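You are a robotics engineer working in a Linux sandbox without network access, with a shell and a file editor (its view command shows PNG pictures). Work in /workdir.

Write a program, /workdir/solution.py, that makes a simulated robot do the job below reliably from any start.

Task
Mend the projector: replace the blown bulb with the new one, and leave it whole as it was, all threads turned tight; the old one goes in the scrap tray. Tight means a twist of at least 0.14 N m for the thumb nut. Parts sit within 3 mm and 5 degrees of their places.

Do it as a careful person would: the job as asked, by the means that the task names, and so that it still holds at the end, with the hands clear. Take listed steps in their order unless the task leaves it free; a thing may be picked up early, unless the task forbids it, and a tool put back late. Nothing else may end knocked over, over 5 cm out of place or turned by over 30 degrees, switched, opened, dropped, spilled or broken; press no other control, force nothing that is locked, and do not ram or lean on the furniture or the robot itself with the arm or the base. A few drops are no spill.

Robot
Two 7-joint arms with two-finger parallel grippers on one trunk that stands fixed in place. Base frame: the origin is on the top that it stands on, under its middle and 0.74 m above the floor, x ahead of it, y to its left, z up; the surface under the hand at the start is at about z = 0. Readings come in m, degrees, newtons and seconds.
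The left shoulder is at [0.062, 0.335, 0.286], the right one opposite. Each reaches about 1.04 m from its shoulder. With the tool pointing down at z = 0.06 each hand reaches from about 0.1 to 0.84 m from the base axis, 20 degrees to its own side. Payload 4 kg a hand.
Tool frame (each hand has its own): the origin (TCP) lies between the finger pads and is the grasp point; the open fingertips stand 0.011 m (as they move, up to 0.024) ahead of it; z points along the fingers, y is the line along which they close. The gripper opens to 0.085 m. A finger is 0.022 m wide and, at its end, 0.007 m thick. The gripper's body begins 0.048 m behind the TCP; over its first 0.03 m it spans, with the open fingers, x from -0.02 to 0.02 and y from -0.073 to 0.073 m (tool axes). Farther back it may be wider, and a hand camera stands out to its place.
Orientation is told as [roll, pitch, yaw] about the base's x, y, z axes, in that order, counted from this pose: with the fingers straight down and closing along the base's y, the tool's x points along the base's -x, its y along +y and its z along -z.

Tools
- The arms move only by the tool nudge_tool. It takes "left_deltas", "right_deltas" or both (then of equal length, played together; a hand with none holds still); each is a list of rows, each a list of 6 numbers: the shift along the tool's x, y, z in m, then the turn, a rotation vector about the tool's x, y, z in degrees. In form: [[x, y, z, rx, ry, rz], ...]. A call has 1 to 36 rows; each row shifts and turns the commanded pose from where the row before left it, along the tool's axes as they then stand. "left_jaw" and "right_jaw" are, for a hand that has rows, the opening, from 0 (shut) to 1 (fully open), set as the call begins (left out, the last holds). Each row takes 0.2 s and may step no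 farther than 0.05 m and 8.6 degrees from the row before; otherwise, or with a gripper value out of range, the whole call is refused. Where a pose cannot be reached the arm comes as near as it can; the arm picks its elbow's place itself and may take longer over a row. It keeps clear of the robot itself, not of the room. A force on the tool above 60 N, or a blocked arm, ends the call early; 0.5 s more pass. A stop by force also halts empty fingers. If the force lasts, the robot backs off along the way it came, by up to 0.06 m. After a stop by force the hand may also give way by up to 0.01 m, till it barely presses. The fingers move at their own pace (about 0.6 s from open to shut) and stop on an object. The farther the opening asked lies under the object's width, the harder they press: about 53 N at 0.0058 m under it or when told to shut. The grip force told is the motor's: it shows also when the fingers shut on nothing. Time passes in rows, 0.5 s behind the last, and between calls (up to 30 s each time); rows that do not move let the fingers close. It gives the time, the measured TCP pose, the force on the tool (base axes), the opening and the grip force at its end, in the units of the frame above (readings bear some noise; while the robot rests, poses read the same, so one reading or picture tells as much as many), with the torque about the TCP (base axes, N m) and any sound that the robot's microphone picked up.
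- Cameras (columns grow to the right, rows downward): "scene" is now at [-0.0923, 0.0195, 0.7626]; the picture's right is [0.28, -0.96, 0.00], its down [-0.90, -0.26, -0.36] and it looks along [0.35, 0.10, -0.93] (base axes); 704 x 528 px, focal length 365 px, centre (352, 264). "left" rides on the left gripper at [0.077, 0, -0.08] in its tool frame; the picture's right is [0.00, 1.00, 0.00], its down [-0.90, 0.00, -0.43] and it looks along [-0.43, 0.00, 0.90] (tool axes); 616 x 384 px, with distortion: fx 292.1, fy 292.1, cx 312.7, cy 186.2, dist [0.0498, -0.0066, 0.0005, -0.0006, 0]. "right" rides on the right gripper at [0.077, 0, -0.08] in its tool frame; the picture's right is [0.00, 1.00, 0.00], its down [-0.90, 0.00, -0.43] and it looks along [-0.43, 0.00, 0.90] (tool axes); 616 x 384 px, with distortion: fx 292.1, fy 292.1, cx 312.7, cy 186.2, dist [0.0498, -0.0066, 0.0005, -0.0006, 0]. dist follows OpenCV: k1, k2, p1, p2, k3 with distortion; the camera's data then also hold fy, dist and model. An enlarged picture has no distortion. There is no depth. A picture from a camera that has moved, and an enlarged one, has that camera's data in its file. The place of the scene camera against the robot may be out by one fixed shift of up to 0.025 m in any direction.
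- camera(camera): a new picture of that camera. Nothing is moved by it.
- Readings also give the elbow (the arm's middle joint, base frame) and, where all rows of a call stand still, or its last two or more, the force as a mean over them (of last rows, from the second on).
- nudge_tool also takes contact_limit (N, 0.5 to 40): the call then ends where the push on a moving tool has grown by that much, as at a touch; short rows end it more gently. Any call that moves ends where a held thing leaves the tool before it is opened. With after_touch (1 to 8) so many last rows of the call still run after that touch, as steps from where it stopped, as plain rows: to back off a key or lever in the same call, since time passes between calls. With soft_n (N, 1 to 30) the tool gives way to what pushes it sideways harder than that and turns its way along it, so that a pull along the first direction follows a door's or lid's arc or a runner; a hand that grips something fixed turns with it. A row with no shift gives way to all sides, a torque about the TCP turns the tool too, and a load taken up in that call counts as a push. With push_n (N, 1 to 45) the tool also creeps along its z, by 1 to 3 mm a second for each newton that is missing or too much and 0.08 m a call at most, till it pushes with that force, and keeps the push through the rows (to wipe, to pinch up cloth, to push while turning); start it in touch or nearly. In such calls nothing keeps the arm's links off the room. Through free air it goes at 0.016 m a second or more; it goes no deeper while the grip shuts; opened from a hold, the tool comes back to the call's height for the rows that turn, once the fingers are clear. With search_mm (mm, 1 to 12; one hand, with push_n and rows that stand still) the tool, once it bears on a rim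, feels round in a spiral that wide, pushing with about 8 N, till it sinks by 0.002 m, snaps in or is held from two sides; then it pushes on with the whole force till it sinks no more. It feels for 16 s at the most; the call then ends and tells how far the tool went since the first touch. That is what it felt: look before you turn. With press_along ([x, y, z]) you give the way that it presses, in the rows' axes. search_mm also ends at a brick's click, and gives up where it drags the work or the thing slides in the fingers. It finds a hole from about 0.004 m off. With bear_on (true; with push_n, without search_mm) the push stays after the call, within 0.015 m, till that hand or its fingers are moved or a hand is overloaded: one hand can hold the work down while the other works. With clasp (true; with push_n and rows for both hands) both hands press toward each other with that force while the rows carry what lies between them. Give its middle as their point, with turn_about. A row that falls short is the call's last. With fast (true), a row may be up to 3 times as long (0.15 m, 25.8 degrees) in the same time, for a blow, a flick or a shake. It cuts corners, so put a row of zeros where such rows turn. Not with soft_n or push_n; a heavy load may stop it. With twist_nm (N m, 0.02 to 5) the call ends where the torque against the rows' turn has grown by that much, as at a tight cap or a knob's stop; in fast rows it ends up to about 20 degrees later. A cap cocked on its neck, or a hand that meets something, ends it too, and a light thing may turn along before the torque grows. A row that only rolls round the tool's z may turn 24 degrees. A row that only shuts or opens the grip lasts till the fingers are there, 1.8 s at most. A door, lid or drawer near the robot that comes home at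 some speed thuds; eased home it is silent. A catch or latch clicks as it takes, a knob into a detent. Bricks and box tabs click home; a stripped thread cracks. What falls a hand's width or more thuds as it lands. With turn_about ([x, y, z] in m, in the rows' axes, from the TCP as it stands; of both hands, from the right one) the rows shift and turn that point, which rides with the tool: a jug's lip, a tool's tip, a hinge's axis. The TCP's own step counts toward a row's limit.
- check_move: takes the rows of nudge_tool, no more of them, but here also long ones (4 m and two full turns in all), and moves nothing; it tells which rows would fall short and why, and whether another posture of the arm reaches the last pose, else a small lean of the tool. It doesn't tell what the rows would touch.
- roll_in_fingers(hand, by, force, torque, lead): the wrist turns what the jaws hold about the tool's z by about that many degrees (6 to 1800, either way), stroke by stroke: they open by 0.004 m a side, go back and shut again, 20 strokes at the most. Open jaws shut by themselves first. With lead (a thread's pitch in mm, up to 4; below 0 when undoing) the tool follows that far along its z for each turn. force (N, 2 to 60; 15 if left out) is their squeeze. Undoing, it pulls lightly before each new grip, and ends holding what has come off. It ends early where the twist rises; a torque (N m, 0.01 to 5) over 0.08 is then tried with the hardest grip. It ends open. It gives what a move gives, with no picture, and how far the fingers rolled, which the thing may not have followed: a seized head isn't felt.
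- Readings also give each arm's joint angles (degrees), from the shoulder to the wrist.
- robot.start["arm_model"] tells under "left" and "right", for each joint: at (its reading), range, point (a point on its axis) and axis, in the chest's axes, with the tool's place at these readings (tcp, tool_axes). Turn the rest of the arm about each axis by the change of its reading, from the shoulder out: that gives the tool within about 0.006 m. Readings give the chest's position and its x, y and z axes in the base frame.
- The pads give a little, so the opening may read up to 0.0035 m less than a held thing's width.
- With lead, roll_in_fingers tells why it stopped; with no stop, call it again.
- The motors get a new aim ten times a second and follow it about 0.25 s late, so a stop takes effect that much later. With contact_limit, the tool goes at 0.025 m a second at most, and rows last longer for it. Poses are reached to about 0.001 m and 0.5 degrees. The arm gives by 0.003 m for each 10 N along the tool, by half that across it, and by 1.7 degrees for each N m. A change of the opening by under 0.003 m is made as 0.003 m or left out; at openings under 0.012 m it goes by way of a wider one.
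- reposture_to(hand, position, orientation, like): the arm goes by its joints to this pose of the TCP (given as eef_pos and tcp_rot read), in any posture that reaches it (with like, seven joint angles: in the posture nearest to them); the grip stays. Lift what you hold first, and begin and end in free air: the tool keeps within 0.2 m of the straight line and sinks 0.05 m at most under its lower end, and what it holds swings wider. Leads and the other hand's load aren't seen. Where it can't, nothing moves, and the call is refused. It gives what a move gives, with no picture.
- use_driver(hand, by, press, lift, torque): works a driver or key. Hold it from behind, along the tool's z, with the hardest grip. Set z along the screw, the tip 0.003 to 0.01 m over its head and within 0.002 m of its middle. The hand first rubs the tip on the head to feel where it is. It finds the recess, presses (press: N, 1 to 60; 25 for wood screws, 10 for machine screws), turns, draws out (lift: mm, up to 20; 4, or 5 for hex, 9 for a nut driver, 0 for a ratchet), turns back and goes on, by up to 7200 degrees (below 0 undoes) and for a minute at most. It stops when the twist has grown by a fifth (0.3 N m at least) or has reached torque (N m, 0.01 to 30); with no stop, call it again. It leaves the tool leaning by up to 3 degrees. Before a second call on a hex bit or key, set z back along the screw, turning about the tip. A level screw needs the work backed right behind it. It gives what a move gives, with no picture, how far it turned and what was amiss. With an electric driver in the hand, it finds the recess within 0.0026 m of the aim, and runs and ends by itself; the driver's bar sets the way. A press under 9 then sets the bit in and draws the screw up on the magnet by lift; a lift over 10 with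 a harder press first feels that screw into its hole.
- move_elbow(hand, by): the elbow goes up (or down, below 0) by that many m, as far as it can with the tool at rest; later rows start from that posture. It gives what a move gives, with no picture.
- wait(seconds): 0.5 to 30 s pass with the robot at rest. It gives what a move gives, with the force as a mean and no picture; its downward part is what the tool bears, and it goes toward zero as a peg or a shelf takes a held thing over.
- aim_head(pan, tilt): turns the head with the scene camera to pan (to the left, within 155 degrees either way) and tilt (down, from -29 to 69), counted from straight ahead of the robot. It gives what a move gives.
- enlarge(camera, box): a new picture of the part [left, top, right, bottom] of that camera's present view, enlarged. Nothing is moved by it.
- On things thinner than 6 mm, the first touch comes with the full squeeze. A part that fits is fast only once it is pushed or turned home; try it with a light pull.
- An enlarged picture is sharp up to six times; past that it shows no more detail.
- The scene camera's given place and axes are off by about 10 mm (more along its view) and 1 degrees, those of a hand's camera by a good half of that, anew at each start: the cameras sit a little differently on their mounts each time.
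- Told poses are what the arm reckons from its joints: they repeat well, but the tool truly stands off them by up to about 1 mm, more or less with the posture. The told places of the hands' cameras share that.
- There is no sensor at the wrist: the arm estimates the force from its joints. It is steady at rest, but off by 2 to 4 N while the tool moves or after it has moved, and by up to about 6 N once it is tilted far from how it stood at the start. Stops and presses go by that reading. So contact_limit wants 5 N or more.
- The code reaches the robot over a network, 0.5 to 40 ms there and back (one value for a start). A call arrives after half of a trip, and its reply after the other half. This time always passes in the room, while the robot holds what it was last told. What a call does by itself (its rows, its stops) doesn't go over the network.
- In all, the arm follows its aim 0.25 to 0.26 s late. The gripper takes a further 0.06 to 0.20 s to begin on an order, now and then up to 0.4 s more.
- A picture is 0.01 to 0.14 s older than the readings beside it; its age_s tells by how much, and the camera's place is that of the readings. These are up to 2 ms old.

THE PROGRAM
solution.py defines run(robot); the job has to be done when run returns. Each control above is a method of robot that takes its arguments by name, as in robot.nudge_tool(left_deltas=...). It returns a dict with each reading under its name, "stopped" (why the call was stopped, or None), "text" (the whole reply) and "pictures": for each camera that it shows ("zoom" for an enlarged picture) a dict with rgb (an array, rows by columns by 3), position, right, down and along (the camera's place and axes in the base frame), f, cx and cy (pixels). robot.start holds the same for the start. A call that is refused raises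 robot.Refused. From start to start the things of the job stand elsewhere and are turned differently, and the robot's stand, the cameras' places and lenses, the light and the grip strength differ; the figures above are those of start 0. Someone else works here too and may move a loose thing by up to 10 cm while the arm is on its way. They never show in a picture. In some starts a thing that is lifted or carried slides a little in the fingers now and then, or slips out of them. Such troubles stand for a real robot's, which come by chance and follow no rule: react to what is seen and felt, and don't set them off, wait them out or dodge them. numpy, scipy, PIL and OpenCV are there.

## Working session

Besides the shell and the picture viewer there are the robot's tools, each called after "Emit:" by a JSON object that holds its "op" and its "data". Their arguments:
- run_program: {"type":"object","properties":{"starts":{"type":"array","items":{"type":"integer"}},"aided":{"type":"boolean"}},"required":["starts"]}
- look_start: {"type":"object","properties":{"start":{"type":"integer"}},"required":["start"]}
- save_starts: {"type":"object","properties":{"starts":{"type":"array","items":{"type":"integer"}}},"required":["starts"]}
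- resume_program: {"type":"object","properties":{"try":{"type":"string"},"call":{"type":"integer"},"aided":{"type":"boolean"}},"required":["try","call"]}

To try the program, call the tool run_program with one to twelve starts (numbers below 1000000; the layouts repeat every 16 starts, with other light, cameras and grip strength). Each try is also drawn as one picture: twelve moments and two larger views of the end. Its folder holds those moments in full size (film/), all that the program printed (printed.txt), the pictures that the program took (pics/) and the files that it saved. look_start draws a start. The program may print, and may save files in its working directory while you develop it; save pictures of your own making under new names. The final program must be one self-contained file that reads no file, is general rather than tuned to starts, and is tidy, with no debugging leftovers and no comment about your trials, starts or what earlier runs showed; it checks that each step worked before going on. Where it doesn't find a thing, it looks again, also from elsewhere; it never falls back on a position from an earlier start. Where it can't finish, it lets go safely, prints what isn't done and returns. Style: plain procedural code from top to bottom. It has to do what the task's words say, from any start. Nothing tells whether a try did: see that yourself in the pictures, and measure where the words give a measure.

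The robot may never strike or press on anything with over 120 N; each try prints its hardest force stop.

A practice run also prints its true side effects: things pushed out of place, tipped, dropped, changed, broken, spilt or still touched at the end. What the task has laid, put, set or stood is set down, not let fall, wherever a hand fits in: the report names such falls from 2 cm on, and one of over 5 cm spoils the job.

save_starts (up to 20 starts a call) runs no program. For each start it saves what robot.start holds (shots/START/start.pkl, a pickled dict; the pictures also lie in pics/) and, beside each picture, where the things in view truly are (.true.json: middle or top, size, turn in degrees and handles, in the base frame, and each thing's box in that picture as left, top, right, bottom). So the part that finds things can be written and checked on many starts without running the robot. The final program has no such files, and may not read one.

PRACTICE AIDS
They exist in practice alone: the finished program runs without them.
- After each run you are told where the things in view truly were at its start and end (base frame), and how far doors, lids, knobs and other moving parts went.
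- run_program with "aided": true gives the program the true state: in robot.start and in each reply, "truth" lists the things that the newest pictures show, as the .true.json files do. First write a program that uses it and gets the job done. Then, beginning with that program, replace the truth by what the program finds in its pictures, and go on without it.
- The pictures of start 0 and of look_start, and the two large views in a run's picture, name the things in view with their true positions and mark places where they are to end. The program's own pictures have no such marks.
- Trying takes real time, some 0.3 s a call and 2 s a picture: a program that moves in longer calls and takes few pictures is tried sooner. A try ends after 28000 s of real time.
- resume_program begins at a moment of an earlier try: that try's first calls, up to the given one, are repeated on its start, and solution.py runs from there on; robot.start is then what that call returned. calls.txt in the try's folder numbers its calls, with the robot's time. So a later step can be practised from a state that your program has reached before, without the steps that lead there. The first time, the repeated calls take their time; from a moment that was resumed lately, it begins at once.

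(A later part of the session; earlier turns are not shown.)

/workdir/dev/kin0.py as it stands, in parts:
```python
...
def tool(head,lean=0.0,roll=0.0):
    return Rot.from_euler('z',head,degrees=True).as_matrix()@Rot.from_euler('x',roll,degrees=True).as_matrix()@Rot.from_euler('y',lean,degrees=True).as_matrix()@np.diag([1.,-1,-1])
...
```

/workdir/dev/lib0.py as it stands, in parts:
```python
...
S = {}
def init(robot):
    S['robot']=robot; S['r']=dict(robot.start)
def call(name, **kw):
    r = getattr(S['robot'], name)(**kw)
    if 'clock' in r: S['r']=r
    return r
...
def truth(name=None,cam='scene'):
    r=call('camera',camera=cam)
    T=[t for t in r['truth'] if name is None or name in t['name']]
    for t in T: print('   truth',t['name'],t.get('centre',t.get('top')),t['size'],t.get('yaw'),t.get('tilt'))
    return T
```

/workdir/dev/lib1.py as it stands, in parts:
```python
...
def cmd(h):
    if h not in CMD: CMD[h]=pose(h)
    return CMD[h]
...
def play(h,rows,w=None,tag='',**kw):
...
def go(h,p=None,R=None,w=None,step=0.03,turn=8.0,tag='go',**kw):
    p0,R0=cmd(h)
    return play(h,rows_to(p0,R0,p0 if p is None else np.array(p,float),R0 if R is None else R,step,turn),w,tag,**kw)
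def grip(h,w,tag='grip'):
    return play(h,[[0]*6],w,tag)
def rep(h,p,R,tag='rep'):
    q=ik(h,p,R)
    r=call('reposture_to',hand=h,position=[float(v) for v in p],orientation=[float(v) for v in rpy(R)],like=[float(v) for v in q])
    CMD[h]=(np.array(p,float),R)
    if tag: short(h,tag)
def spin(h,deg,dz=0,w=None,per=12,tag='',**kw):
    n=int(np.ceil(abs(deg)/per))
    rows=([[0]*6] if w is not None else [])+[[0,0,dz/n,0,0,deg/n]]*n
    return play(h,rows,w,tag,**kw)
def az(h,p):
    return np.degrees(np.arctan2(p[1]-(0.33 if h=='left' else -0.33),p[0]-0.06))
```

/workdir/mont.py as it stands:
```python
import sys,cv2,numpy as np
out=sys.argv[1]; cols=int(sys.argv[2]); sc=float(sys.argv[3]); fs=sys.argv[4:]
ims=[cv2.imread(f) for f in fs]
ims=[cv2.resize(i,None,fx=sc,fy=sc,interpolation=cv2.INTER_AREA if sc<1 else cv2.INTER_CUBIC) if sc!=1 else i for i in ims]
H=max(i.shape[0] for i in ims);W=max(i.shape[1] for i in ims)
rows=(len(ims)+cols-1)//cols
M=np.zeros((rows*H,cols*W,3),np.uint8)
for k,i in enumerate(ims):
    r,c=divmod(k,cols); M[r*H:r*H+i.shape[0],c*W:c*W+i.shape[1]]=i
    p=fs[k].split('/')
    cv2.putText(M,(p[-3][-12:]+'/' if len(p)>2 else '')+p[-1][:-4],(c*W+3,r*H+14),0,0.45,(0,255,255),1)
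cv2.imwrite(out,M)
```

```bash
cd /workdir/runs/008_start0; cut -c1-190 printed.txt;  python3 /workdir/mont.py /workdir/pics/a.png 2 1 $(ls pics/*zoom.png | tail -6)
```

```text
rep 236.4 [0.1496, -0.0434, 0.2194] [0.2, -0.1, 90.0] F [0.1, 0.6, -0.6] M 0.03 w 0.0853 0.0 q [75, 15, -1, 105, 0, 59, 13]  
go 237.9 [0.1494, -0.0425, 0.1799] [0.1, 0.2, 90.0] F [0.2, 0.0, -1.2] M 0.01 w 0.0397 0.2 q [75, 18, -1, 109, 0, 51, 13]  
go 239.4 [0.1498, -0.0425, 0.1313] [0.1, 0.2, 90.0] F [0.1, -0.6, -1.1] M -0.01 w 0.0397 0.0 q [74, 23, -1, 113, 0, 42, 12]  
grip 240.3 [0.1501, -0.0425, 0.1311] [0.0, 0.2, 90.0] F [0.2, -0.6, -1.1] M -0.03 w 0.0248 15.1 q [74, 23, -1, 113, 0, 42, 12]  
pull 0.134 241.2 [0.1502, -0.0424, 0.1311] [0.1, 0.2, 90.0] F [0.3, -2.5, -9.7] M -0.03 w 0.0248 15.7 q [74, 23, -1, 113, 0, 42, 12]  
pull 0.137 242.2 [0.1499, -0.0426, 0.1374] [0.0, 0.3, 90.0] F [0.4, -0.3, -1.1] M -0.04 w 0.0248 16.2 q [74, 23, -1, 113, 0, 43, 12]  heard: pop
pull 0.140 243.2 [0.15, -0.0427, 0.1395] [0.1, 0.2, 90.0] F [0.8, -0.5, -0.8] M -0.03 w 0.0248 15.1 q [74, 22, -1, 112, 0, 44, 12]  
pull 0.143 243.8 [0.15, -0.0429, 0.143] [0.0, 0.2, 90.0] F [0.4, -1.1, -1.6] M -0.01 w 0.0248 15.5 q [74, 22, -1, 112, 0, 44, 12]  
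pull 0.146 244.6 [0.1501, -0.0428, 0.1461] [0.1, 0.2, 90.0] F [0.6, -0.1, -2.0] M -0.03 w 0.0248 15.6 q [74, 22, -1, 112, 0, 45, 12]  
pull 0.150 245.5 [0.15, -0.0425, 0.1501] [0.1, 0.2, 90.0] F [-0.1, -0.3, -0.9] M 0.0 w 0.0248 15.9 q [74, 21, -2, 112, 0, 46, 13]  
pull 0.160 246.8 [0.1499, -0.0421, 0.1603] [0.1, 0.2, 90.0] F [0.0, -1.2, -1.8] M -0.08 w 0.0248 16.0 q [74, 20, -2, 111, 0, 47, 13]  
   truth blown bulb [0.15, -0.043, 0.137] [0.025, 0.025, 0.06] -90.0 1
go 247.8 [0.1499, -0.0428, 0.2004] [0.1, 0.2, 90.0] F [-0.1, -0.9, -1.0] M -0.03 w 0.0248 16.0 q [74, 17, -2, 107, 0, 55, 13]  
go 248.8 [0.1497, -0.0429, 0.1496] [0.1, 0.2, 90.0] F [0.4, -0.3, -1.1] M 0.04 w 0.0248 15.9 q [74, 21, -2, 112, 1, 46, 12]  
push 0.144 249.9 [0.1497, -0.0429, 0.1443] [0.1, 0.2, 90.0] F [0.9, -0.9, -0.4] M 0.03 w 0.0248 15.9 q [74, 22, -2, 112, 1, 45, 12]  
push 0.141 250.8 [0.1498, -0.0428, 0.1411] [0.0, 0.2, 90.0] F [0.5, -1.7, -0.9] M -0.03 w 0.0248 16.0 q [74, 22, -2, 112, 1, 44, 12]  
push 0.138 251.7 [0.1499, -0.0428, 0.1379] [0.0, 0.2, 90.0] F [0.8, -1.2, -1.1] M -0.01 w 0.0248 15.8 q [74, 23, -2, 113, 1, 43, 12]  
push 0.135 252.6 [0.1499, -0.0427, 0.1347] [0.1, 0.2, 90.0] F [1.0, -0.7, -1.6] M 0.03 w 0.0248 15.5 q [74, 23, -2, 113, 1, 43, 12]  
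push 0.132 253.5 [0.1495, -0.0431, 0.1323] [0.1, 0.2, 90.0] F [0.4, -0.3, -1.1] M 0.07 w 0.0248 15.8 q [74, 23, -2, 113, 1, 42, 12]  
push 0.129 254.4 [0.1497, -0.0435, 0.1321] [0.0, 0.3, 90.0] F [0.3, 0.9, 4.8] M 0.07 w 0.0248 16.3 q [74, 23, -2, 113, 1, 42, 12]  
push 0.126 255.3 [0.1498, -0.0434, 0.132] [0.0, 0.4, 90.0] F [0.2, 1.6, 11.1] M 0.07 w 0.0248 16.1 q [73, 23, -3, 113, 1, 42, 12]  
push 0.123 256.2 [0.1499, -0.0439, 0.1308] [0.0, 0.5, 90.0] F [0.2, 2.3, 14.3] M 0.1 w 0.0248 16.8 q [73, 23, -3, 113, 1, 42, 12]  
   truth blown bulb [0.15, -0.044, 0.109] [0.025, 0.025, 0.06] -90.0 2
out 259.9 [0.1494, -0.0426, 0.2008] [0.1, 0.2, 90.0] F [0.3, -0.3, 0.4] M -0.05 w 0.0248 16.3 q [73, 17, -4, 107, 1, 55, 12]  
   truth blown bulb [0.149, -0.043, 0.179] [0.025, 0.025, 0.06] -89.0 0
go 261.5 [0.1502, -0.0431, 0.3206] [0.1, 0.2, 90.0] F [-0.2, -0.4, -2.9] M 0.04 w 0.0248 15.1 q [71, 10, -5, 92, 0, 77, 12]  
rep 266.7 [0.3596, 0.4002, 0.3198] [-0.2, -0.4, 89.9] F [-0.4, -0.3, -1.0] M 0.08 w 0.0248 15.6 q [2, 0, 15, 104, 0, 75, 103]  
go 269.7 [0.3598, 0.4004, 0.0601] [0.0, -0.1, 89.9] F [-0.6, -0.1, -0.9] M 0.13 w 0.0248 16.0 q [-6, 26, 9, 131, -11, 22, 114]  
go 271.2 [0.3608, 0.3997, 0.0517] [0.1, 0.0, 89.9] F [-0.3, 0.1, -0.3] M 0.05 w 0.0248 16.1 q [-6, 28, 8, 131, -11, 20, 115] stopped in row 5 (left hand): the force on the tool changed by as
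grip 272.1 [0.3608, 0.3997, 0.0517] [0.0, 0.0, 89.9] F [0.1, 0.1, -0.6] M 0.05 w 0.0399 0.1 q [-6, 28, 8, 131, -11, 20, 115]  
   truth blown bulb [0.36, 0.399, 0.03] [0.025, 0.025, 0.06] -89.0 0
```

View /workdir/pics/a.png

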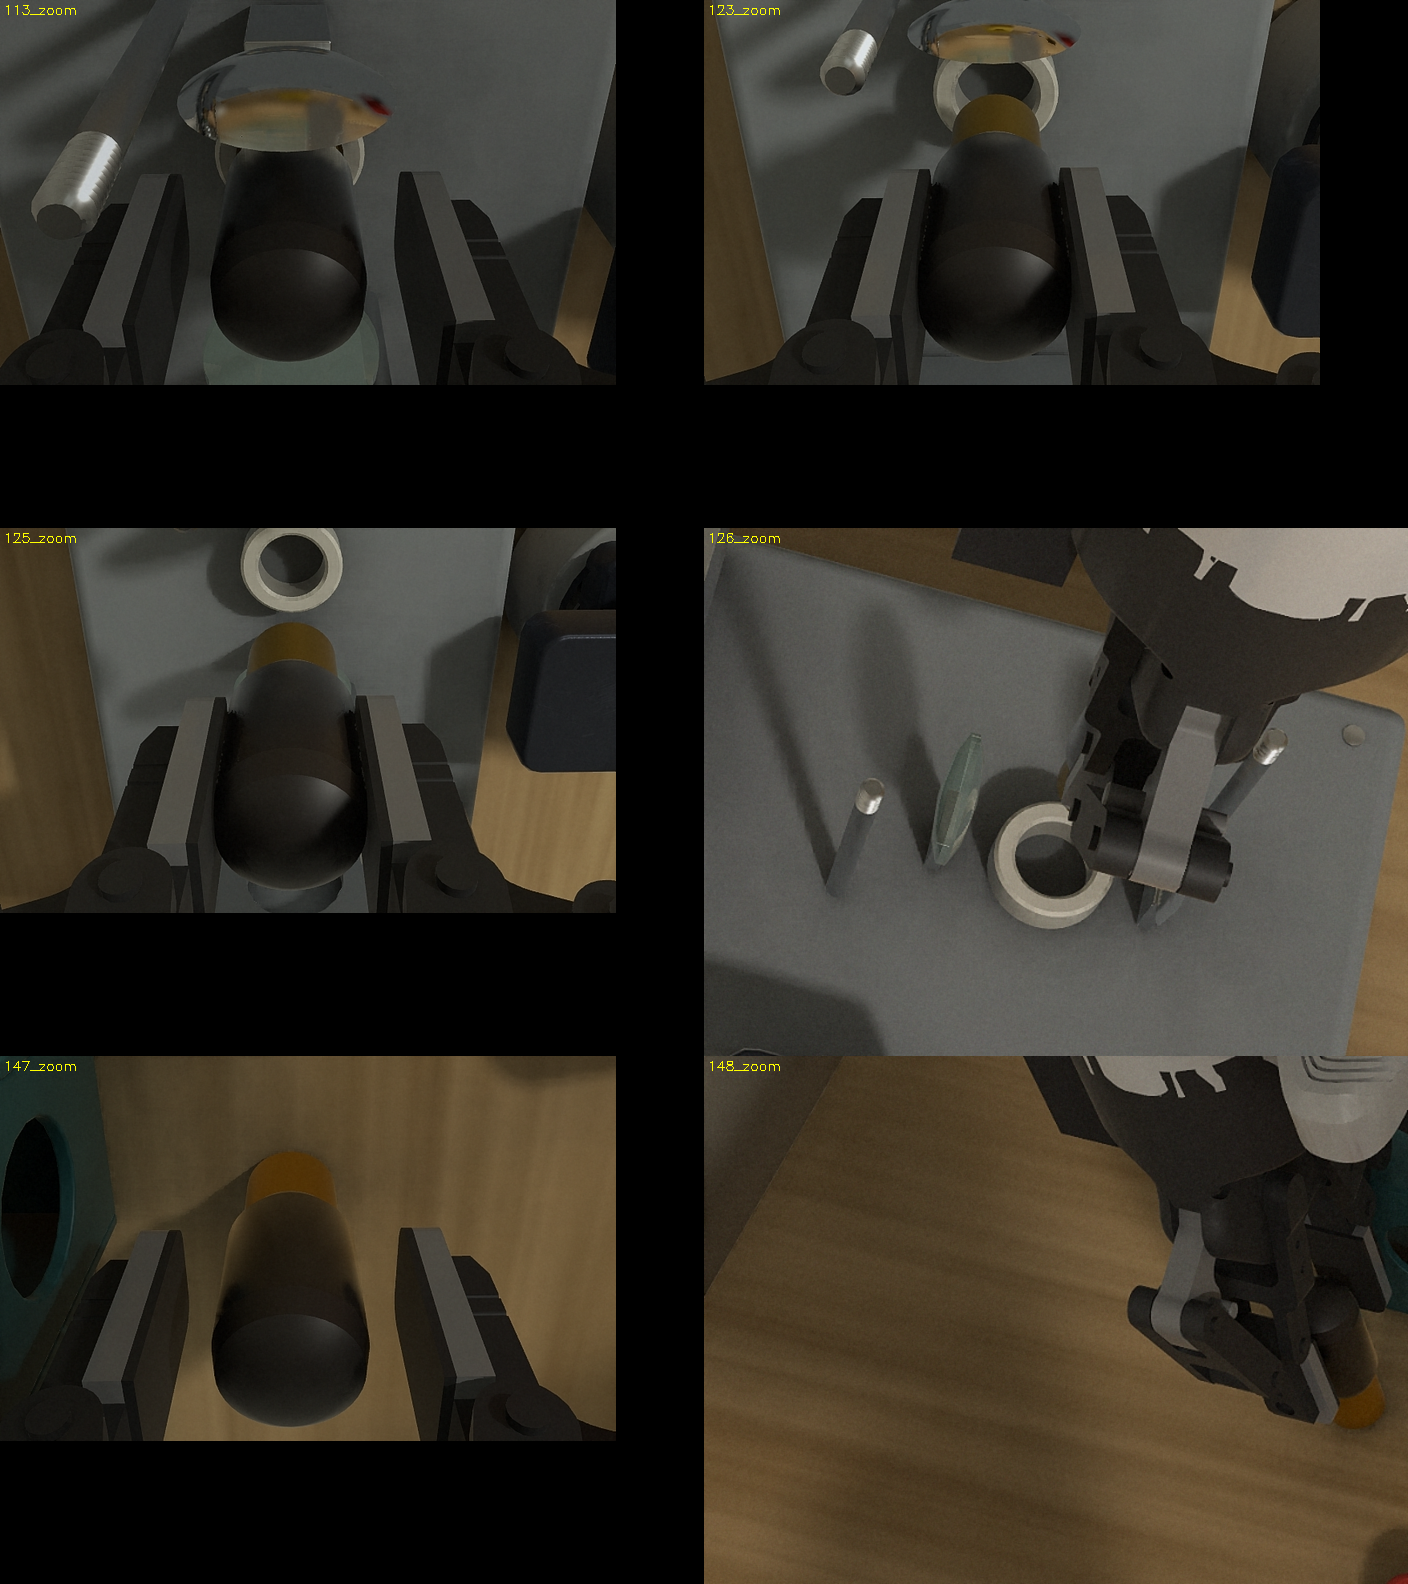

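```bash
cd /workdir/dev; cat > e7.py <<'EOF'
def run(robot):
    init(robot); h='left'
    S['r']=call('wait',seconds=0.5)
    B=np.array([0.15,-0.043,0])
    Z=lambda z: B+[0,0,z]
    rep(h,Z(0.22),tool(-90),tag='')
    go(h,Z(0.18),w=0.04,tag='')
    go(h,Z(0.131),step=0.01,tag='')
    grip(h,0.0)
    go(h,Z(0.16),step=0.002)
    go(h,Z(0.136)+[0.0015,0.001,0],step=0.002)
    for z in (0.130,0.127,0.124,0.121,0.118):
        r=go(h,Z(z)+[0.0015,0.001,0],step=0.003,tag='push %.3f'%z)
        if 'click' in r['text']: break
    truth('blown',h)
    go(h,Z(0.1315),tag='')
    go(h,Z(0.133),tag='lightpull')
    go(h,Z(0.131),tag='')
    grip(h,0.04,tag='')
    go(h,Z(0.32),tag='')
    rep(h,[0.406,0.361,0.32],tool(0),tag='')
    go(h,[0.406,0.361,0.094],tag='')
    grip(h,0.016)
    go(h,[0.406,0.361,0.15],tag='')
    go(h,[0.40,0.27,0.15],tag='')
    go(h,[0.40,0.27,0.035],tag='')
    go(h,[0.40,0.27,0.015],step=0.003,contact_limit=6,tag='')
    grip(h,0.04,tag='')
    go(h,[0.40,0.27,0.15],tag='')
    go(h,[0.451,0.38,0.15],w=0.085,tag='')
    call('enlarge',camera=h,box=[200,90,430,330])
    go(h,[0.451,0.38,0.075],tag='')
    grip(h,0.048)
    go(h,[0.451,0.38,0.33],tag='')
    call('camera',camera=h)
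    rep(h,[0.15,-0.035,0.33],tool(-90),tag='')
    H=np.array([0.15,-0.035,0])
    go(h,H+[0,0,0.245],tag='')
    call('camera',camera=h)
    go(h,H+[0,0,0.17],step=0.005,contact_limit=8)
    call('camera',camera=h)
    for dx,dy in ((0.002,0),(0,0.002),(0,0.001),(0,0)):
        go(h,H+[dx,dy,0.17],tag='')
        go(h,H+[dx,dy,0.148],step=0.002,contact_limit=8,tag='hood %.3f %.3f'%(dx,dy))
        truth('hood',h)
    call('camera',camera=h)
    grip(h,0.085)
    go(h,H+[0,0,0.23],tag='')
    call('enlarge',camera=h,box=[200,90,430,330])
    go(h,H+[0,0,0.33],tag='')
    rep(h,[0.4,0.22,0.33],tool(0),tag='')
    go(h,[0.4,0.22,0.0255],w=0.04,tag='')
    grip(h,0.016)
    go(h,[0.4,0.22,0.33],tag='')
    N=np.array([0.17,-0.08,0]); a=az(h,N)
    rep(h,N+[0,0,0.33],tool(a),tag='')
    go(h,N+[0,0,0.195],tool(a+110))
    call('enlarge',camera=h,box=[230,190,400,300])
    go(h,N+[0,0,0.172],step=0.002,contact_limit=6)
    truth('nut',h)
EOF
cat lib0.py kin0.py lib1.py e7.py > ../solution.py
```

```text
(no output)
```

Emit:
{"op": "resume_program", "data": {"try": "006_start0", "call": 81, "aided": true}}

```text
start 0: the program ran to its end; ended at 329 s after 64 calls; force stops 0; side effects: proj nut is still touched; picture: runs/009_start0/film.png
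truly, at the start (base frame, m): lamp hood middle [0.15, -0.035, 0.113], turned -90.0 degrees; new bulb middle [0.045, -0.24, 0.013], turned 155.0 degrees; thumb nut middle [0.13, 0.01, 0.155], turned -90.0 degrees; thumb nut middle [0.17, -0.08, 0.155], turned -90.0 degrees; proj scrap top [0.249, 0.281, 0.004], turned -81.0 degrees; leaflet middle [0.405, -0.067, 0.133], turned -97.0 degrees; slide projector middle [0.15, 0.014, 0.08], turned -90.0 degrees; scrap tray middle [0.249, 0.281, 0.014], turned -81.0 degrees; bulb holder middle [0.14, -0.245, 0.009], turned -90.0 degrees
truly, at the end (base frame, m): lamp hood middle [0.15, -0.034, 0.113], turned -90.0 degrees; new bulb middle [0.045, -0.24, 0.013], turned 155.0 degrees; thumb nut middle [0.401, 0.27, 0.008], turned 0.0 degrees; thumb nut middle [0.17, -0.08, 0.161], turned -100.0 degrees; proj scrap top [0.249, 0.281, 0.004], turned -81.0 degrees; slide projector middle [0.15, 0.014, 0.08], turned -90.0 degrees; bulb holder middle [0.14, -0.245, 0.009], turned -90.0 degrees; leaflet middle [0.421, -0.064, 0.133], turned -101.0 degrees; scrap tray middle [0.249, 0.281, 0.014], turned -81.0 degrees
-0.043, 0.108] [0.025, 0.025, 0.06] -90.0 0
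lightpull 253.5 [0.15, -0.0426, 0.131] [-0.1, 0.2, 89.9] F [-1.0, -1.6, -7.1] M -0.01 w 0.0248 52.9 q [73, 23, -3, 113, 2, 42, 11]  
grip 264.9 [0.4059, 0.361, 0.0946] [0.0, 0.1, -179.9] F [-0.5, 0.4, 2.4] M -0.06 w 0.0221 41.0 q [-5, 24, 0, 122, 0, 32, 5]  
grip 278.8 [0.4504, 0.3803, 0.0742] [-0.1, 0.0, -180.0] F [0.5, 0.1, -0.3] M -0.01 w 0.054 51.9 q [-6, 31, 0, 114, 0, 33, 7]  
go 290.5 [0.1501, -0.035, 0.1696] [0.1, 0.0, 89.9] F [0.4, -0.2, -2.0] M 0.1 w 0.054 51.8 q [75, 19, 0, 111, 0, 49, 14]  
hood 0.002 0.000 294.0 [0.1508, -0.035, 0.1521] [0.1, 0.0, 89.9] F [-3.4, -1.4, -0.8] M 0.02 w 0.054 51.6 q [75, 20, 0, 113, 0, 46, 14] stopped in row 11 (left hand): the force on the tool changed by as much as was asked; the  
   truth lamp hood [0.151, -0.035, 0.113] [0.104, 0.054, 0.07] -90.0 0
hood 0.000 0.002 297.6 [0.1508, -0.0339, 0.1541] [0.1, 0.0, 89.9] F [-1.1, -0.5, -2.7] M 0.05 w 0.054 51.3 q [74, 20, -1, 113, 0, 46, 13] stopped in row 12 (left hand): the force on the tool changed by as much as was asked; the  
   truth lamp hood [0.151, -0.034, 0.115] [0.104, 0.054, 0.07] -90.0 0
hood 0.000 0.001 301.4 [0.1505, -0.0341, 0.1519] [0.0, 0.1, 89.9] F [0.9, -1.4, -0.1] M 0.09 w 0.054 51.3 q [74, 20, -1, 113, 0, 45, 13] stopped in row 12 (left hand): the force on the tool changed by as much as was asked; the  
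   truth lamp hood [0.15, -0.034, 0.113] [0.104, 0.054, 0.07] -90.0 0
hood 0.000 0.000 305.0 [0.1502, -0.0341, 0.152] [0.0, 0.1, 89.9] F [-0.3, -1.7, -2.1] M 0.08 w 0.054 51.7 q [74, 20, -1, 113, 0, 46, 13] stopped in row 12 (left hand): the force on the tool changed by as much as was asked; the  
   truth lamp hood [0.15, -0.034, 0.113] [0.104, 0.054, 0.07] -90.0 0
grip 306.1 [0.1502, -0.0341, 0.1519] [0.0, 0.1, 89.9] F [-0.5, -0.8, -0.6] M 0.06 w 0.0853 0.0 q [74, 20, -1, 113, 0, 46, 13]  
grip 316.8 [0.4002, 0.2196, 0.0261] [-0.1, -0.2, -179.9] F [-0.2, -0.8, -0.7] M 0.09 w 0.0212 32.1 q [17, 35, 0, 123, 0, 21, -17]  
go 326.7 [0.1704, -0.08, 0.1939] [0.0, -0.1, -145.0] F [-0.1, 0.2, -0.1] M 0.09 w 0.0212 32.2 q [86, 22, 16, 101, -7, 57, -102]  
go 329.4 [0.1703, -0.0803, 0.18] [0.0, -0.2, -145.1] F [-0.4, -1.3, -0.8] M 0.17 w 0.0212 32.1 q [86, 23, 16, 102, -8, 55, -101] stopped in row 11 (left hand): the force on the tool changed by as much as was asked; the  
   truth thumb nut [0.401, 0.27, 0.008] [0.022, 0.022, 0.015] 0.0 0
   truth thumb nut [0.17, -0.08, 0.161] [0.022, 0.022, 0.015] -100.0 0
```

```bash
cd /workdir/runs/009_start0; cut -c1-190 printed.txt | head -14; ls pics | grep png | tr '\n' ' '; tail -1 calls.txt
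```

```text
grip 240.5 [0.1498, -0.0423, 0.1307] [-0.3, 0.2, 89.9] F [1.0, -0.1, -0.5] M -0.02 w 0.0248 52.6 q [74, 23, -2, 113, 1, 42, 11]  
go 244.0 [0.1493, -0.0428, 0.1604] [-0.2, 0.2, 89.9] F [0.2, -1.1, -1.4] M -0.02 w 0.0248 52.3 q [74, 20, -3, 111, 1, 47, 12]  heard: pop
go 247.1 [0.1508, -0.0422, 0.1353] [0.0, 0.3, 89.9] F [-3.1, -1.7, -1.3] M 0.11 w 0.0248 53.2 q [73, 23, -3, 113, 1, 43, 12]  
push 0.130 248.2 [0.1508, -0.0423, 0.1319] [0.0, 0.3, 89.9] F [-3.3, -0.4, 4.5] M -0.01 w 0.0248 53.2 q [73, 23, -3, 113, 1, 42, 12]  
push 0.127 249.1 [0.1508, -0.0425, 0.1318] [0.0, 0.3, 89.9] F [-3.7, 1.3, 11.0] M 0.01 w 0.0248 52.5 q [73, 23, -3, 113, 1, 42, 12]  
push 0.124 250.0 [0.1507, -0.0426, 0.1317] [0.0, 0.3, 89.9] F [-3.9, 2.9, 17.5] M 0.0 w 0.0248 52.8 q [73, 23, -3, 113, 1, 42, 12]  
push 0.121 250.9 [0.15, -0.0425, 0.131] [0.0, 0.3, 89.8] F [-4.9, 4.3, 21.4] M 0.01 w 0.0248 52.8 q [73, 23, -3, 113, 2, 42, 12]  heard: snap
push 0.118 251.8 [0.15, -0.0425, 0.131] [-0.1, 0.4, 89.8] F [-4.8, 6.1, 28.8] M -0.03 w 0.0248 52.8 q [73, 23, -3, 113, 2, 42, 12]  
   truth blown bulb [0.15, -0.043, 0.108] [0.025, 0.025, 0.06] -90.0 0
lightpull 253.5 [0.15, -0.0426, 0.131] [-0.1, 0.2, 89.9] F [-1.0, -1.6, -7.1] M -0.01 w 0.0248 52.9 q [73, 23, -3, 113, 2, 42, 11]  
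grip 264.9 [0.4059, 0.361, 0.0946] [0.0, 0.1, -179.9] F [-0.5, 0.4, 2.4] M -0.06 w 0.0221 41.0 q [-5, 24, 0, 122, 0, 32, 5]  
grip 278.8 [0.4504, 0.3803, 0.0742] [-0.1, 0.0, -180.0] F [0.5, 0.1, -0.3] M -0.01 w 0.054 51.9 q [-6, 31, 0, 114, 0, 33, 7]  
go 290.5 [0.1501, -0.035, 0.1696] [0.1, 0.0, 89.9] F [0.4, -0.2, -2.0] M 0.1 w 0.054 51.8 q [75, 19, 0, 111, 0, 49, 14]  
hood 0.002 0.000 294.0 [0.1508, -0.035, 0.1521] [0.1, 0.0, 89.9] F [-3.4, -1.4, -0.8] M 0.02 w 0.054 51.6 q [75, 20, 0, 113, 0, 46, 14] stopped in row 11 (left hand): the force on the tool c
108_zoom.png 122_left.png 140_zoom.png 144_left.png 148_left.png 150_left.png 153_left.png 156_left.png 160_left.png 163_left.png 164_left.png 167_zoom.png 176_zoom.png 178_left.png 145 329.4 s camera
```

```bash
cd /workdir/runs/009_start0; python3 /workdir/mont.py /workdir/pics/a.png 2 1 pics/140_zoom.png pics/148_left.png pics/150_left.png pics/164_left.png pics/167_zoom.png pics/176_zoom.png
```

```text
(no output)
```

View /workdir/pics/a.png

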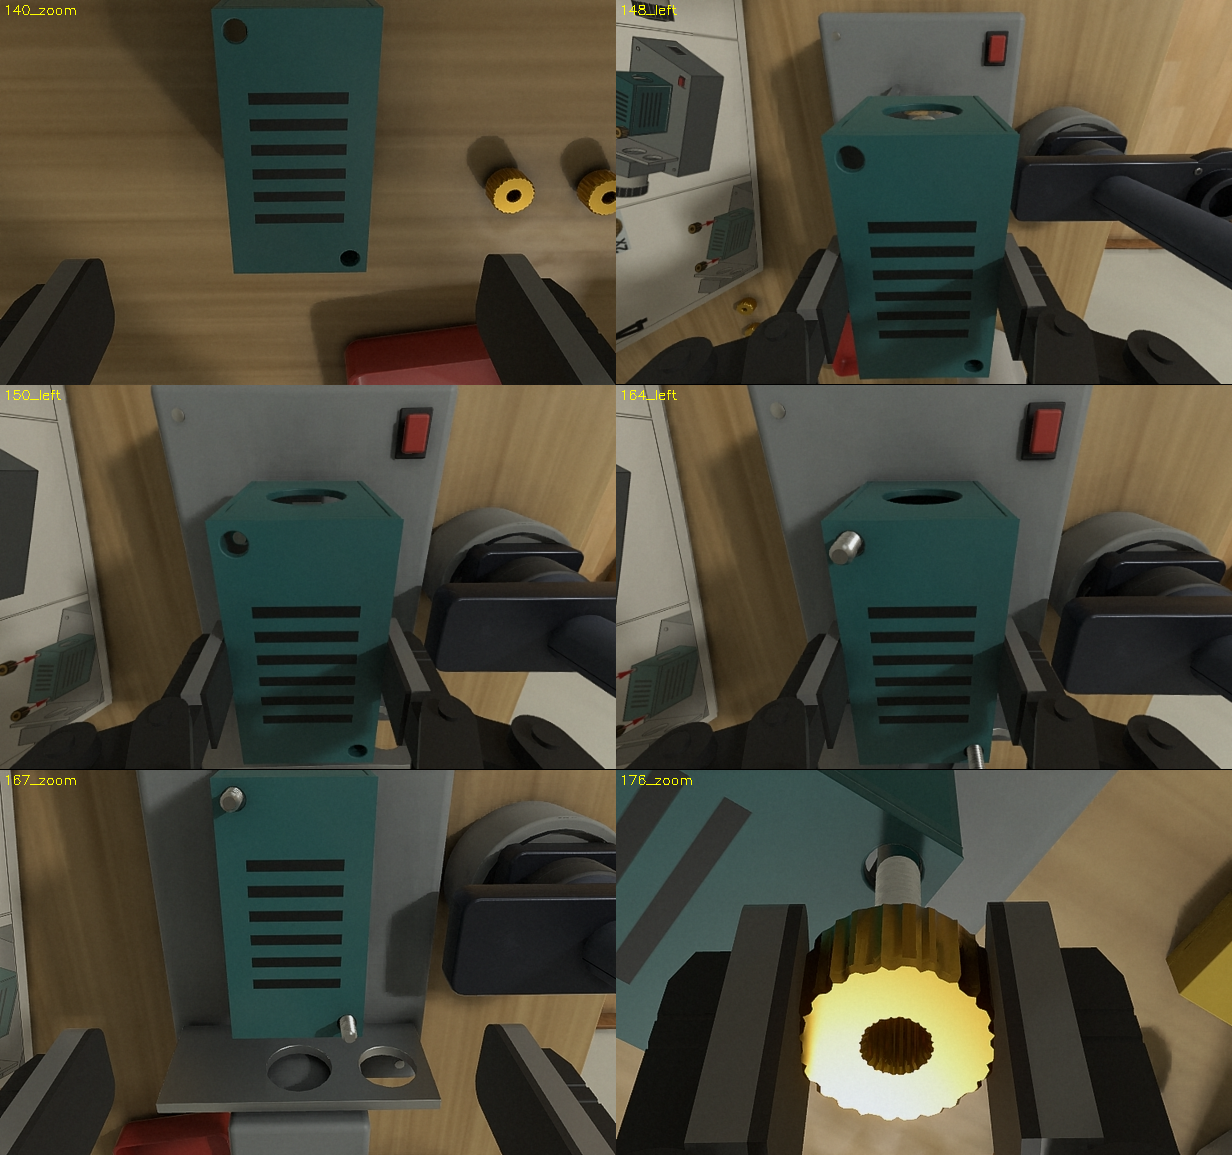

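```bash
cd /workdir/dev; cat > e8.py <<'EOF'
def yawn():
    r=call('camera',camera='left')
    t=[t for t in r['truth'] if 'nut' in t['name'] and t['centre'][0]<0.2][0]
    return t['centre'][2],t['yaw'],t['tilt']
def run(robot):
    init(robot); h='left'
    S['r']=call('wait',seconds=0.5)
    p,R=cmd(h)
    go(h,p-[0,0,0.0015],tag='press')
    for k in range(12):
        r=spin(h,220,0.00061,w=0.018,tag='in%d'%k,twist_nm=0.15); y=yawn(); print('    ',y)
        if r['stopped']: break
        spin(h,-220,w=0.031,tag='')
    grip(h,0.031)
    print(yawn())
    spin(h,-60,w=0.031,tag='')
    grip(h,0.0)
    for k in range(16):
        r=play(h,[[0,0,0,0,0,5],[0]*6,[0]*6],tag='step'); print('    ',yawn())
        if 'crack' in r['text']: break
EOF
cat lib0.py kin0.py lib1.py e8.py > ../solution.py
```

```text
(no output)
```

Emit:
{"op": "resume_program", "data": {"try": "009_start0", "call": 145, "aided": true}}

```text
start 0: the program ran to its end; ended at 377 s after 46 calls; force stops 0; side effects: proj nut is still touched; picture: runs/010_start0/film.png
truly, at the start (base frame, m): lamp hood middle [0.15, -0.035, 0.113], turned -90.0 degrees; new bulb middle [0.045, -0.24, 0.013], turned 155.0 degrees; thumb nut middle [0.13, 0.01, 0.155], turned -90.0 degrees; thumb nut middle [0.17, -0.08, 0.155], turned -90.0 degrees; proj scrap top [0.249, 0.281, 0.004], turned -81.0 degrees; leaflet middle [0.405, -0.067, 0.133], turned -97.0 degrees; slide projector middle [0.15, 0.014, 0.08], turned -90.0 degrees; scrap tray middle [0.249, 0.281, 0.014], turned -81.0 degrees; bulb holder middle [0.14, -0.245, 0.009], turned -90.0 degrees
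truly, at the end (base frame, m): lamp hood middle [0.15, -0.034, 0.113], turned -90.0 degrees; new bulb middle [0.045, -0.24, 0.013], turned 155.0 degrees; thumb nut middle [0.401, 0.27, 0.008], turned 0.0 degrees; thumb nut middle [0.17, -0.08, 0.16], turned 53.0 degrees; proj scrap top [0.249, 0.281, 0.004], turned -81.0 degrees; slide projector middle [0.15, 0.014, 0.08], turned -90.0 degrees; bulb holder middle [0.14, -0.245, 0.009], turned -90.0 degrees; leaflet middle [0.421, -0.064, 0.133], turned -101.0 degrees; scrap tray middle [0.249, 0.281, 0.014], turned -81.0 degrees
216 53.0 q [87, 24, 17, 102, -9, 55, -115]  
step 359.9 [0.1701, -0.0805, 0.1775] [-0.4, 0.0, -135.8] F [-0.7, 0.2, -1.2] M 0.09 w 0.0216 52.7 q [86, 24, 16, 102, -8, 55, -110]  
     (0.16, 129.0, 0)
step 361.0 [0.1701, -0.0804, 0.1774] [-0.2, 0.0, -141.0] F [1.2, -0.4, -1.5] M 0.01 w 0.0216 52.7 q [85, 24, 15, 102, -7, 54, -106]  
     (0.16, 124.0, 0)
step 362.1 [0.1701, -0.0805, 0.1774] [-0.2, 0.0, -145.7] F [0.0, 0.4, -0.7] M -0.03 w 0.0216 52.7 q [84, 24, 13, 102, -6, 54, -102]  
     (0.16, 119.0, 0)
step 363.2 [0.1701, -0.0805, 0.1774] [-0.2, 0.0, -151.1] F [-0.1, -0.4, -0.9] M -0.02 w 0.0216 52.9 q [83, 24, 12, 102, -6, 54, -97]  
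     (0.16, 114.0, 0)
step 364.4 [0.17, -0.0805, 0.1774] [-0.2, 0.0, -156.0] F [-0.8, -0.7, -0.9] M -0.03 w 0.0216 52.7 q [83, 24, 11, 102, -5, 54, -93]  
     (0.16, 109.0, 0)
step 365.5 [0.17, -0.0805, 0.1774] [-0.2, 0.1, -160.8] F [0.4, -0.2, -1.0] M -0.05 w 0.0216 53.1 q [82, 23, 10, 102, -4, 54, -89]  
     (0.16, 104.0, 0)
step 366.6 [0.17, -0.0805, 0.1774] [-0.2, 0.1, -165.8] F [0.3, -0.3, -1.3] M -0.01 w 0.0216 52.8 q [81, 23, 8, 102, -4, 54, -84]  
     (0.16, 99.0, 0)
step 367.7 [0.17, -0.0805, 0.1773] [-0.2, 0.1, -170.9] F [0.7, -1.0, -1.3] M -0.01 w 0.0216 53.1 q [80, 23, 7, 102, -3, 54, -80]  
     (0.16, 93.0, 0)
step 368.8 [0.17, -0.0805, 0.1773] [-0.2, 0.1, -175.8] F [0.4, -0.7, -0.5] M -0.04 w 0.0216 52.8 q [79, 23, 6, 101, -2, 54, -76]  
     (0.16, 89.0, 0)
step 369.9 [0.17, -0.0804, 0.1773] [-0.2, 0.1, 179.3] F [-0.4, -0.5, -0.5] M 0.08 w 0.0216 52.4 q [78, 23, 5, 101, -2, 54, -71]  
     (0.16, 84.0, 0)
step 371.1 [0.1701, -0.0804, 0.1773] [-0.2, -0.1, 174.0] F [0.0, 0.2, -0.4] M 0.03 w 0.0216 53.0 q [77, 23, 3, 101, -1, 54, -67]  
     (0.16, 78.0, 0)
step 372.2 [0.1701, -0.0804, 0.1773] [-0.2, -0.1, 169.1] F [0.0, -0.5, -0.9] M 0.05 w 0.0216 52.9 q [76, 23, 2, 101, -1, 54, -62]  
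     (0.16, 73.0, 0)
step 373.3 [0.1701, -0.0804, 0.1773] [-0.2, -0.1, 164.2] F [0.9, -0.1, -2.3] M 0.05 w 0.0216 52.6 q [75, 23, 1, 101, 0, 54, -58]  
     (0.16, 68.0, 0)
step 374.4 [0.1701, -0.0804, 0.1772] [-0.2, -0.1, 159.2] F [-0.1, 0.3, -0.5] M 0.02 w 0.0216 52.7 q [74, 24, 0, 101, 0, 54, -54]  
     (0.16, 63.0, 0)
step 375.5 [0.17, -0.0804, 0.1772] [-0.2, -0.1, 154.1] F [-0.3, -0.5, -0.6] M -0.05 w 0.0216 52.4 q [74, 24, -1, 101, 0, 54, -49]  
     (0.16, 58.0, 0)
step 376.6 [0.17, -0.0804, 0.1772] [-0.2, -0.1, 149.2] F [-0.1, -0.1, -0.7] M 0.01 w 0.0216 52.4 q [73, 24, -2, 101, 1, 54, -45]  
     (0.16, 53.0, 0)
```

```bash
cd /workdir/runs/010_start0; sed 's/ q \[[^]]*\]//' printed.txt | cut -c1-190 | paste - - | head -14
```

```text
press 331.1 [0.1701, -0.0804, 0.1799] [0.0, -0.2, -145.1] F [-0.5, -0.3, 1.4] M 0.18 w 0.0212 32.3  	in0 335.6 [0.1697, -0.0803, 0.179] [-0.2, -0.2, -5.5] F [-1.3, -1.4, 3.2] M 0.03 w 0.0212 21.4  
     (0.161, 40.0, 0)	in1 348.0 [0.1697, -0.0804, 0.1773] [0.0, -0.2, -5.2] F [0.3, -0.7, -1.0] M 0.04 w 0.0216 23.7  
     (0.16, -180.0, 0)	in2 355.0 [0.1701, -0.0806, 0.1773] [-0.1, -0.1, 169.0] F [-1.2, -0.8, -0.9] M 0.07 w 0.0216 25.2 stopped in row 7 (left hand): the torque grew by the amount asked; the commanded pose is n 
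     (0.16, 134.0, 0)	grip 355.9 [0.1701, -0.0806, 0.1772] [-0.1, -0.1, 169.0] F [-1.3, -0.9, -1.2] M 0.08 w 0.0309 0.1  
(0.16, 134.0, 0)	grip 358.8 [0.1701, -0.0805, 0.1775] [-0.4, 0.0, -130.9] F [-1.7, 0.6, -1.6] M -0.02 w 0.0216 53.0  
step 359.9 [0.1701, -0.0805, 0.1775] [-0.4, 0.0, -135.8] F [-0.7, 0.2, -1.2] M 0.09 w 0.0216 52.7  	     (0.16, 129.0, 0)
step 361.0 [0.1701, -0.0804, 0.1774] [-0.2, 0.0, -141.0] F [1.2, -0.4, -1.5] M 0.01 w 0.0216 52.7  	     (0.16, 124.0, 0)
step 362.1 [0.1701, -0.0805, 0.1774] [-0.2, 0.0, -145.7] F [0.0, 0.4, -0.7] M -0.03 w 0.0216 52.7  	     (0.16, 119.0, 0)
step 363.2 [0.1701, -0.0805, 0.1774] [-0.2, 0.0, -151.1] F [-0.1, -0.4, -0.9] M -0.02 w 0.0216 52.9  	     (0.16, 114.0, 0)
step 364.4 [0.17, -0.0805, 0.1774] [-0.2, 0.0, -156.0] F [-0.8, -0.7, -0.9] M -0.03 w 0.0216 52.7  	     (0.16, 109.0, 0)
step 365.5 [0.17, -0.0805, 0.1774] [-0.2, 0.1, -160.8] F [0.4, -0.2, -1.0] M -0.05 w 0.0216 53.1  	     (0.16, 104.0, 0)
step 366.6 [0.17, -0.0805, 0.1774] [-0.2, 0.1, -165.8] F [0.3, -0.3, -1.3] M -0.01 w 0.0216 52.8  	     (0.16, 99.0, 0)
step 367.7 [0.17, -0.0805, 0.1773] [-0.2, 0.1, -170.9] F [0.7, -1.0, -1.3] M -0.01 w 0.0216 53.1  	     (0.16, 93.0, 0)
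step 368.8 [0.17, -0.0805, 0.1773] [-0.2, 0.1, -175.8] F [0.4, -0.7, -0.5] M -0.04 w 0.0216 52.8  	     (0.16, 89.0, 0)
```

```bash
cd /workdir/dev; cat > e8.py <<'EOF'
def yawn():
    r=call('camera',camera='left')
    t=[t for t in r['truth'] if 'nut' in t['name'] and t['centre'][0]<0.2][0]
    return t['centre'][2],t['yaw']
def run(robot):
    init(robot); h='left'
    S['r']=call('wait',seconds=0.5)
    p,R=cmd(h)
    go(h,p-[0,0,0.0015],tag='')
    for k in range(9):
        r=spin(h,220,0.00061,w=0.018,tag=''); 
        if k in (0,7,8): print(k,yawn(),S['r']['left_eef_pos'],S['r']['left_wrist_force'])
        spin(h,-220,w=0.031,tag='')
    grip(h,0.018,tag='')
    for k in range(18):
        r=play(h,[[0,0,0,0,0,12],[0]*6,[0]*6],tag=''); print('soft',r['left_tcp_rot'][2],r['left_moment'][2],r['left_grasp_force'],r['left_gripper_width'],yawn(),[l for l in r['text'].split('\n') if 'heard' in l])
    spin(h,-216,w=0.031,tag='')
    grip(h,0.0,tag='')
    for k in range(24):
        r=play(h,[[0,0,0,0,0,8],[0]*6,[0]*6],tag=''); print('hard',r['left_tcp_rot'][2],r['left_moment'][2],r['left_grasp_force'],r['left_gripper_width'],yawn(),[l for l in r['text'].split('\n') if 'heard' in l])
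        if 'crack' in r['text']: break
EOF
cat lib0.py kin0.py lib1.py e8.py > ../solution.py
```

```text
(no output)
```

Emit:
{"op": "resume_program", "data": {"try": "009_start0", "call": 145, "aided": true}}

```text
start 0: the program ran to its end; ended at 474 s after 110 calls; force stops 0; side effects: proj nut is still touched; picture: runs/011_start0/film.png
truly, at the start (base frame, m): lamp hood middle [0.15, -0.035, 0.113], turned -90.0 degrees; new bulb middle [0.045, -0.24, 0.013], turned 155.0 degrees; thumb nut middle [0.13, 0.01, 0.155], turned -90.0 degrees; thumb nut middle [0.17, -0.08, 0.155], turned -90.0 degrees; proj scrap top [0.249, 0.281, 0.004], turned -81.0 degrees; leaflet middle [0.405, -0.067, 0.133], turned -97.0 degrees; slide projector middle [0.15, 0.014, 0.08], turned -90.0 degrees; scrap tray middle [0.249, 0.281, 0.014], turned -81.0 degrees; bulb holder middle [0.14, -0.245, 0.009], turned -90.0 degrees
truly, at the end (base frame, m): lamp hood middle [0.15, -0.034, 0.113], turned -90.0 degrees; new bulb middle [0.045, -0.24, 0.013], turned 155.0 degrees; thumb nut middle [0.401, 0.27, 0.008], turned 0.0 degrees; thumb nut middle [0.17, -0.08, 0.155], turned -124.0 degrees; proj scrap top [0.249, 0.281, 0.004], turned -81.0 degrees; slide projector middle [0.15, 0.014, 0.08], turned -90.0 degrees; bulb holder middle [0.14, -0.245, 0.009], turned -90.0 degrees; leaflet middle [0.421, -0.064, 0.133], turned -101.0 degrees; scrap tray middle [0.249, 0.281, 0.014], turned -81.0 degrees
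0 (0.161, 40.0) [0.1697, -0.0803, 0.179] [-1.1, -1.2, 3.0]
7 (0.157, -53.0) [0.1699, -0.0802, 0.1738] [-3.0, -0.4, -0.3]
8 (0.156, 88.0) [0.1699, -0.0802, 0.1732] [-0.7, 0.0, -0.8]
soft -156.7 0.03 21.2 0.0216 (0.156, 76.0) []
soft -169.2 0.04 19.7 0.0216 (0.156, 63.0) []
soft 179.2 0.12 20.1 0.0216 (0.156, 51.0) []
soft 166.9 -0.02 19.8 0.0216 (0.156, 39.0) []
soft 155.2 0.05 20.3 0.0216 (0.156, 27.0) []
soft 143.2 0.05 20.4 0.0216 (0.156, 15.0) []
soft 131.2 -0.06 20.3 0.0216 (0.156, 3.0) []
soft 119.2 -0.03 20.1 0.0216 (0.156, -9.0) []
soft 107.1 0.0 20.4 0.0216 (0.156, -21.0) []
soft 95.0 -0.05 20.2 0.0216 (0.156, -33.0) []
soft 83.1 0.01 20.1 0.0216 (0.156, -45.0) []
soft 71.2 -0.06 20.4 0.0216 (0.156, -57.0) []
soft 59.0 -0.02 20.3 0.0216 (0.156, -70.0) []
soft 47.0 0.06 19.8 0.0216 (0.156, -82.0) []
soft 35.2 0.01 20.5 0.0216 (0.156, -94.0) []
soft 23.2 0.14 20.5 0.0221 (0.156, -102.0) []
soft 10.9 0.01 24.4 0.0216 (0.156, -102.0) []
soft -0.7 0.06 22.7 0.0212 (0.155, -104.0) []
hard -152.6 0.12 52.8 0.0212 (0.155, -107.0) []
hard -160.4 0.31 52.5 0.0212 (0.155, -113.0) []
hard -168.4 0.44 52.6 0.0216 (0.155, -119.0) []
hard -176.4 0.22 52.4 0.0221 (0.155, -120.0) []
hard 175.3 -0.01 51.7 0.0216 (0.155, -120.0) []
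hard 167.0 0.03 52.2 0.0212 (0.155, -120.0) []
hard 159.7 0.19 53.2 0.0216 (0.155, -120.0) []
hard 151.4 0.41 52.7 0.0221 (0.155, -121.0) []
hard 143.0 0.05 53.0 0.0216 (0.155, -121.0) []
hard 135.2 0.09 53.1 0.0212 (0.155, -121.0) []
hard 127.3 0.26 52.9 0.0216 (0.155, -121.0) []
hard 119.2 0.07 52.5 0.0221 (0.155, -122.0) []
hard 111.1 0.08 52.5 0.0216 (0.155, -122.0) []
hard 103.4 0.23 52.7 0.0212 (0.155, -122.0) []
hard 95.7 0.17 52.8 0.0216 (0.155, -122.0) []
hard 87.2 -0.05 52.3 0.0221 (0.155, -122.0) []
hard 79.1 0.13 52.5 0.0216 (0.155, -122.0) []
hard 71.5 0.1 52.8 0.0212 (0.155, -123.0) []
hard 63.6 0.16 53.0 0.0216 (0.155, -123.0) []
hard 55.4 0.22 52.7 0.0221 (0.155, -123.0) []
hard 47.1 -0.04 52.4 0.0216 (0.155, -123.0) []
hard 39.4 0.22 53.2 0.0212 (0.155, -123.0) []
hard 31.6 0.2 52.6 0.0216 (0.155, -124.0) []
hard 23.2 -0.05 52.1 0.0221 (0.155, -124.0) []
```

```bash
cd /workdir; python3 - <<'EOF'
import cv2,numpy as np
rows=[]
for i in range(0,16,2):
    a=[cv2.imread(f'shots/{i}/pics/000_{h}.png')[225:300,150:480] for h in ('left','right')]+[cv2.imread(f'shots/{i+1}/pics/000_{h}.png')[225:300,150:480] for h in ('left','right')]
    rows.append(np.hstack(a))
cv2.imwrite('pics/a.png',np.vstack(rows))
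EOF
```

```text
(no output)
```

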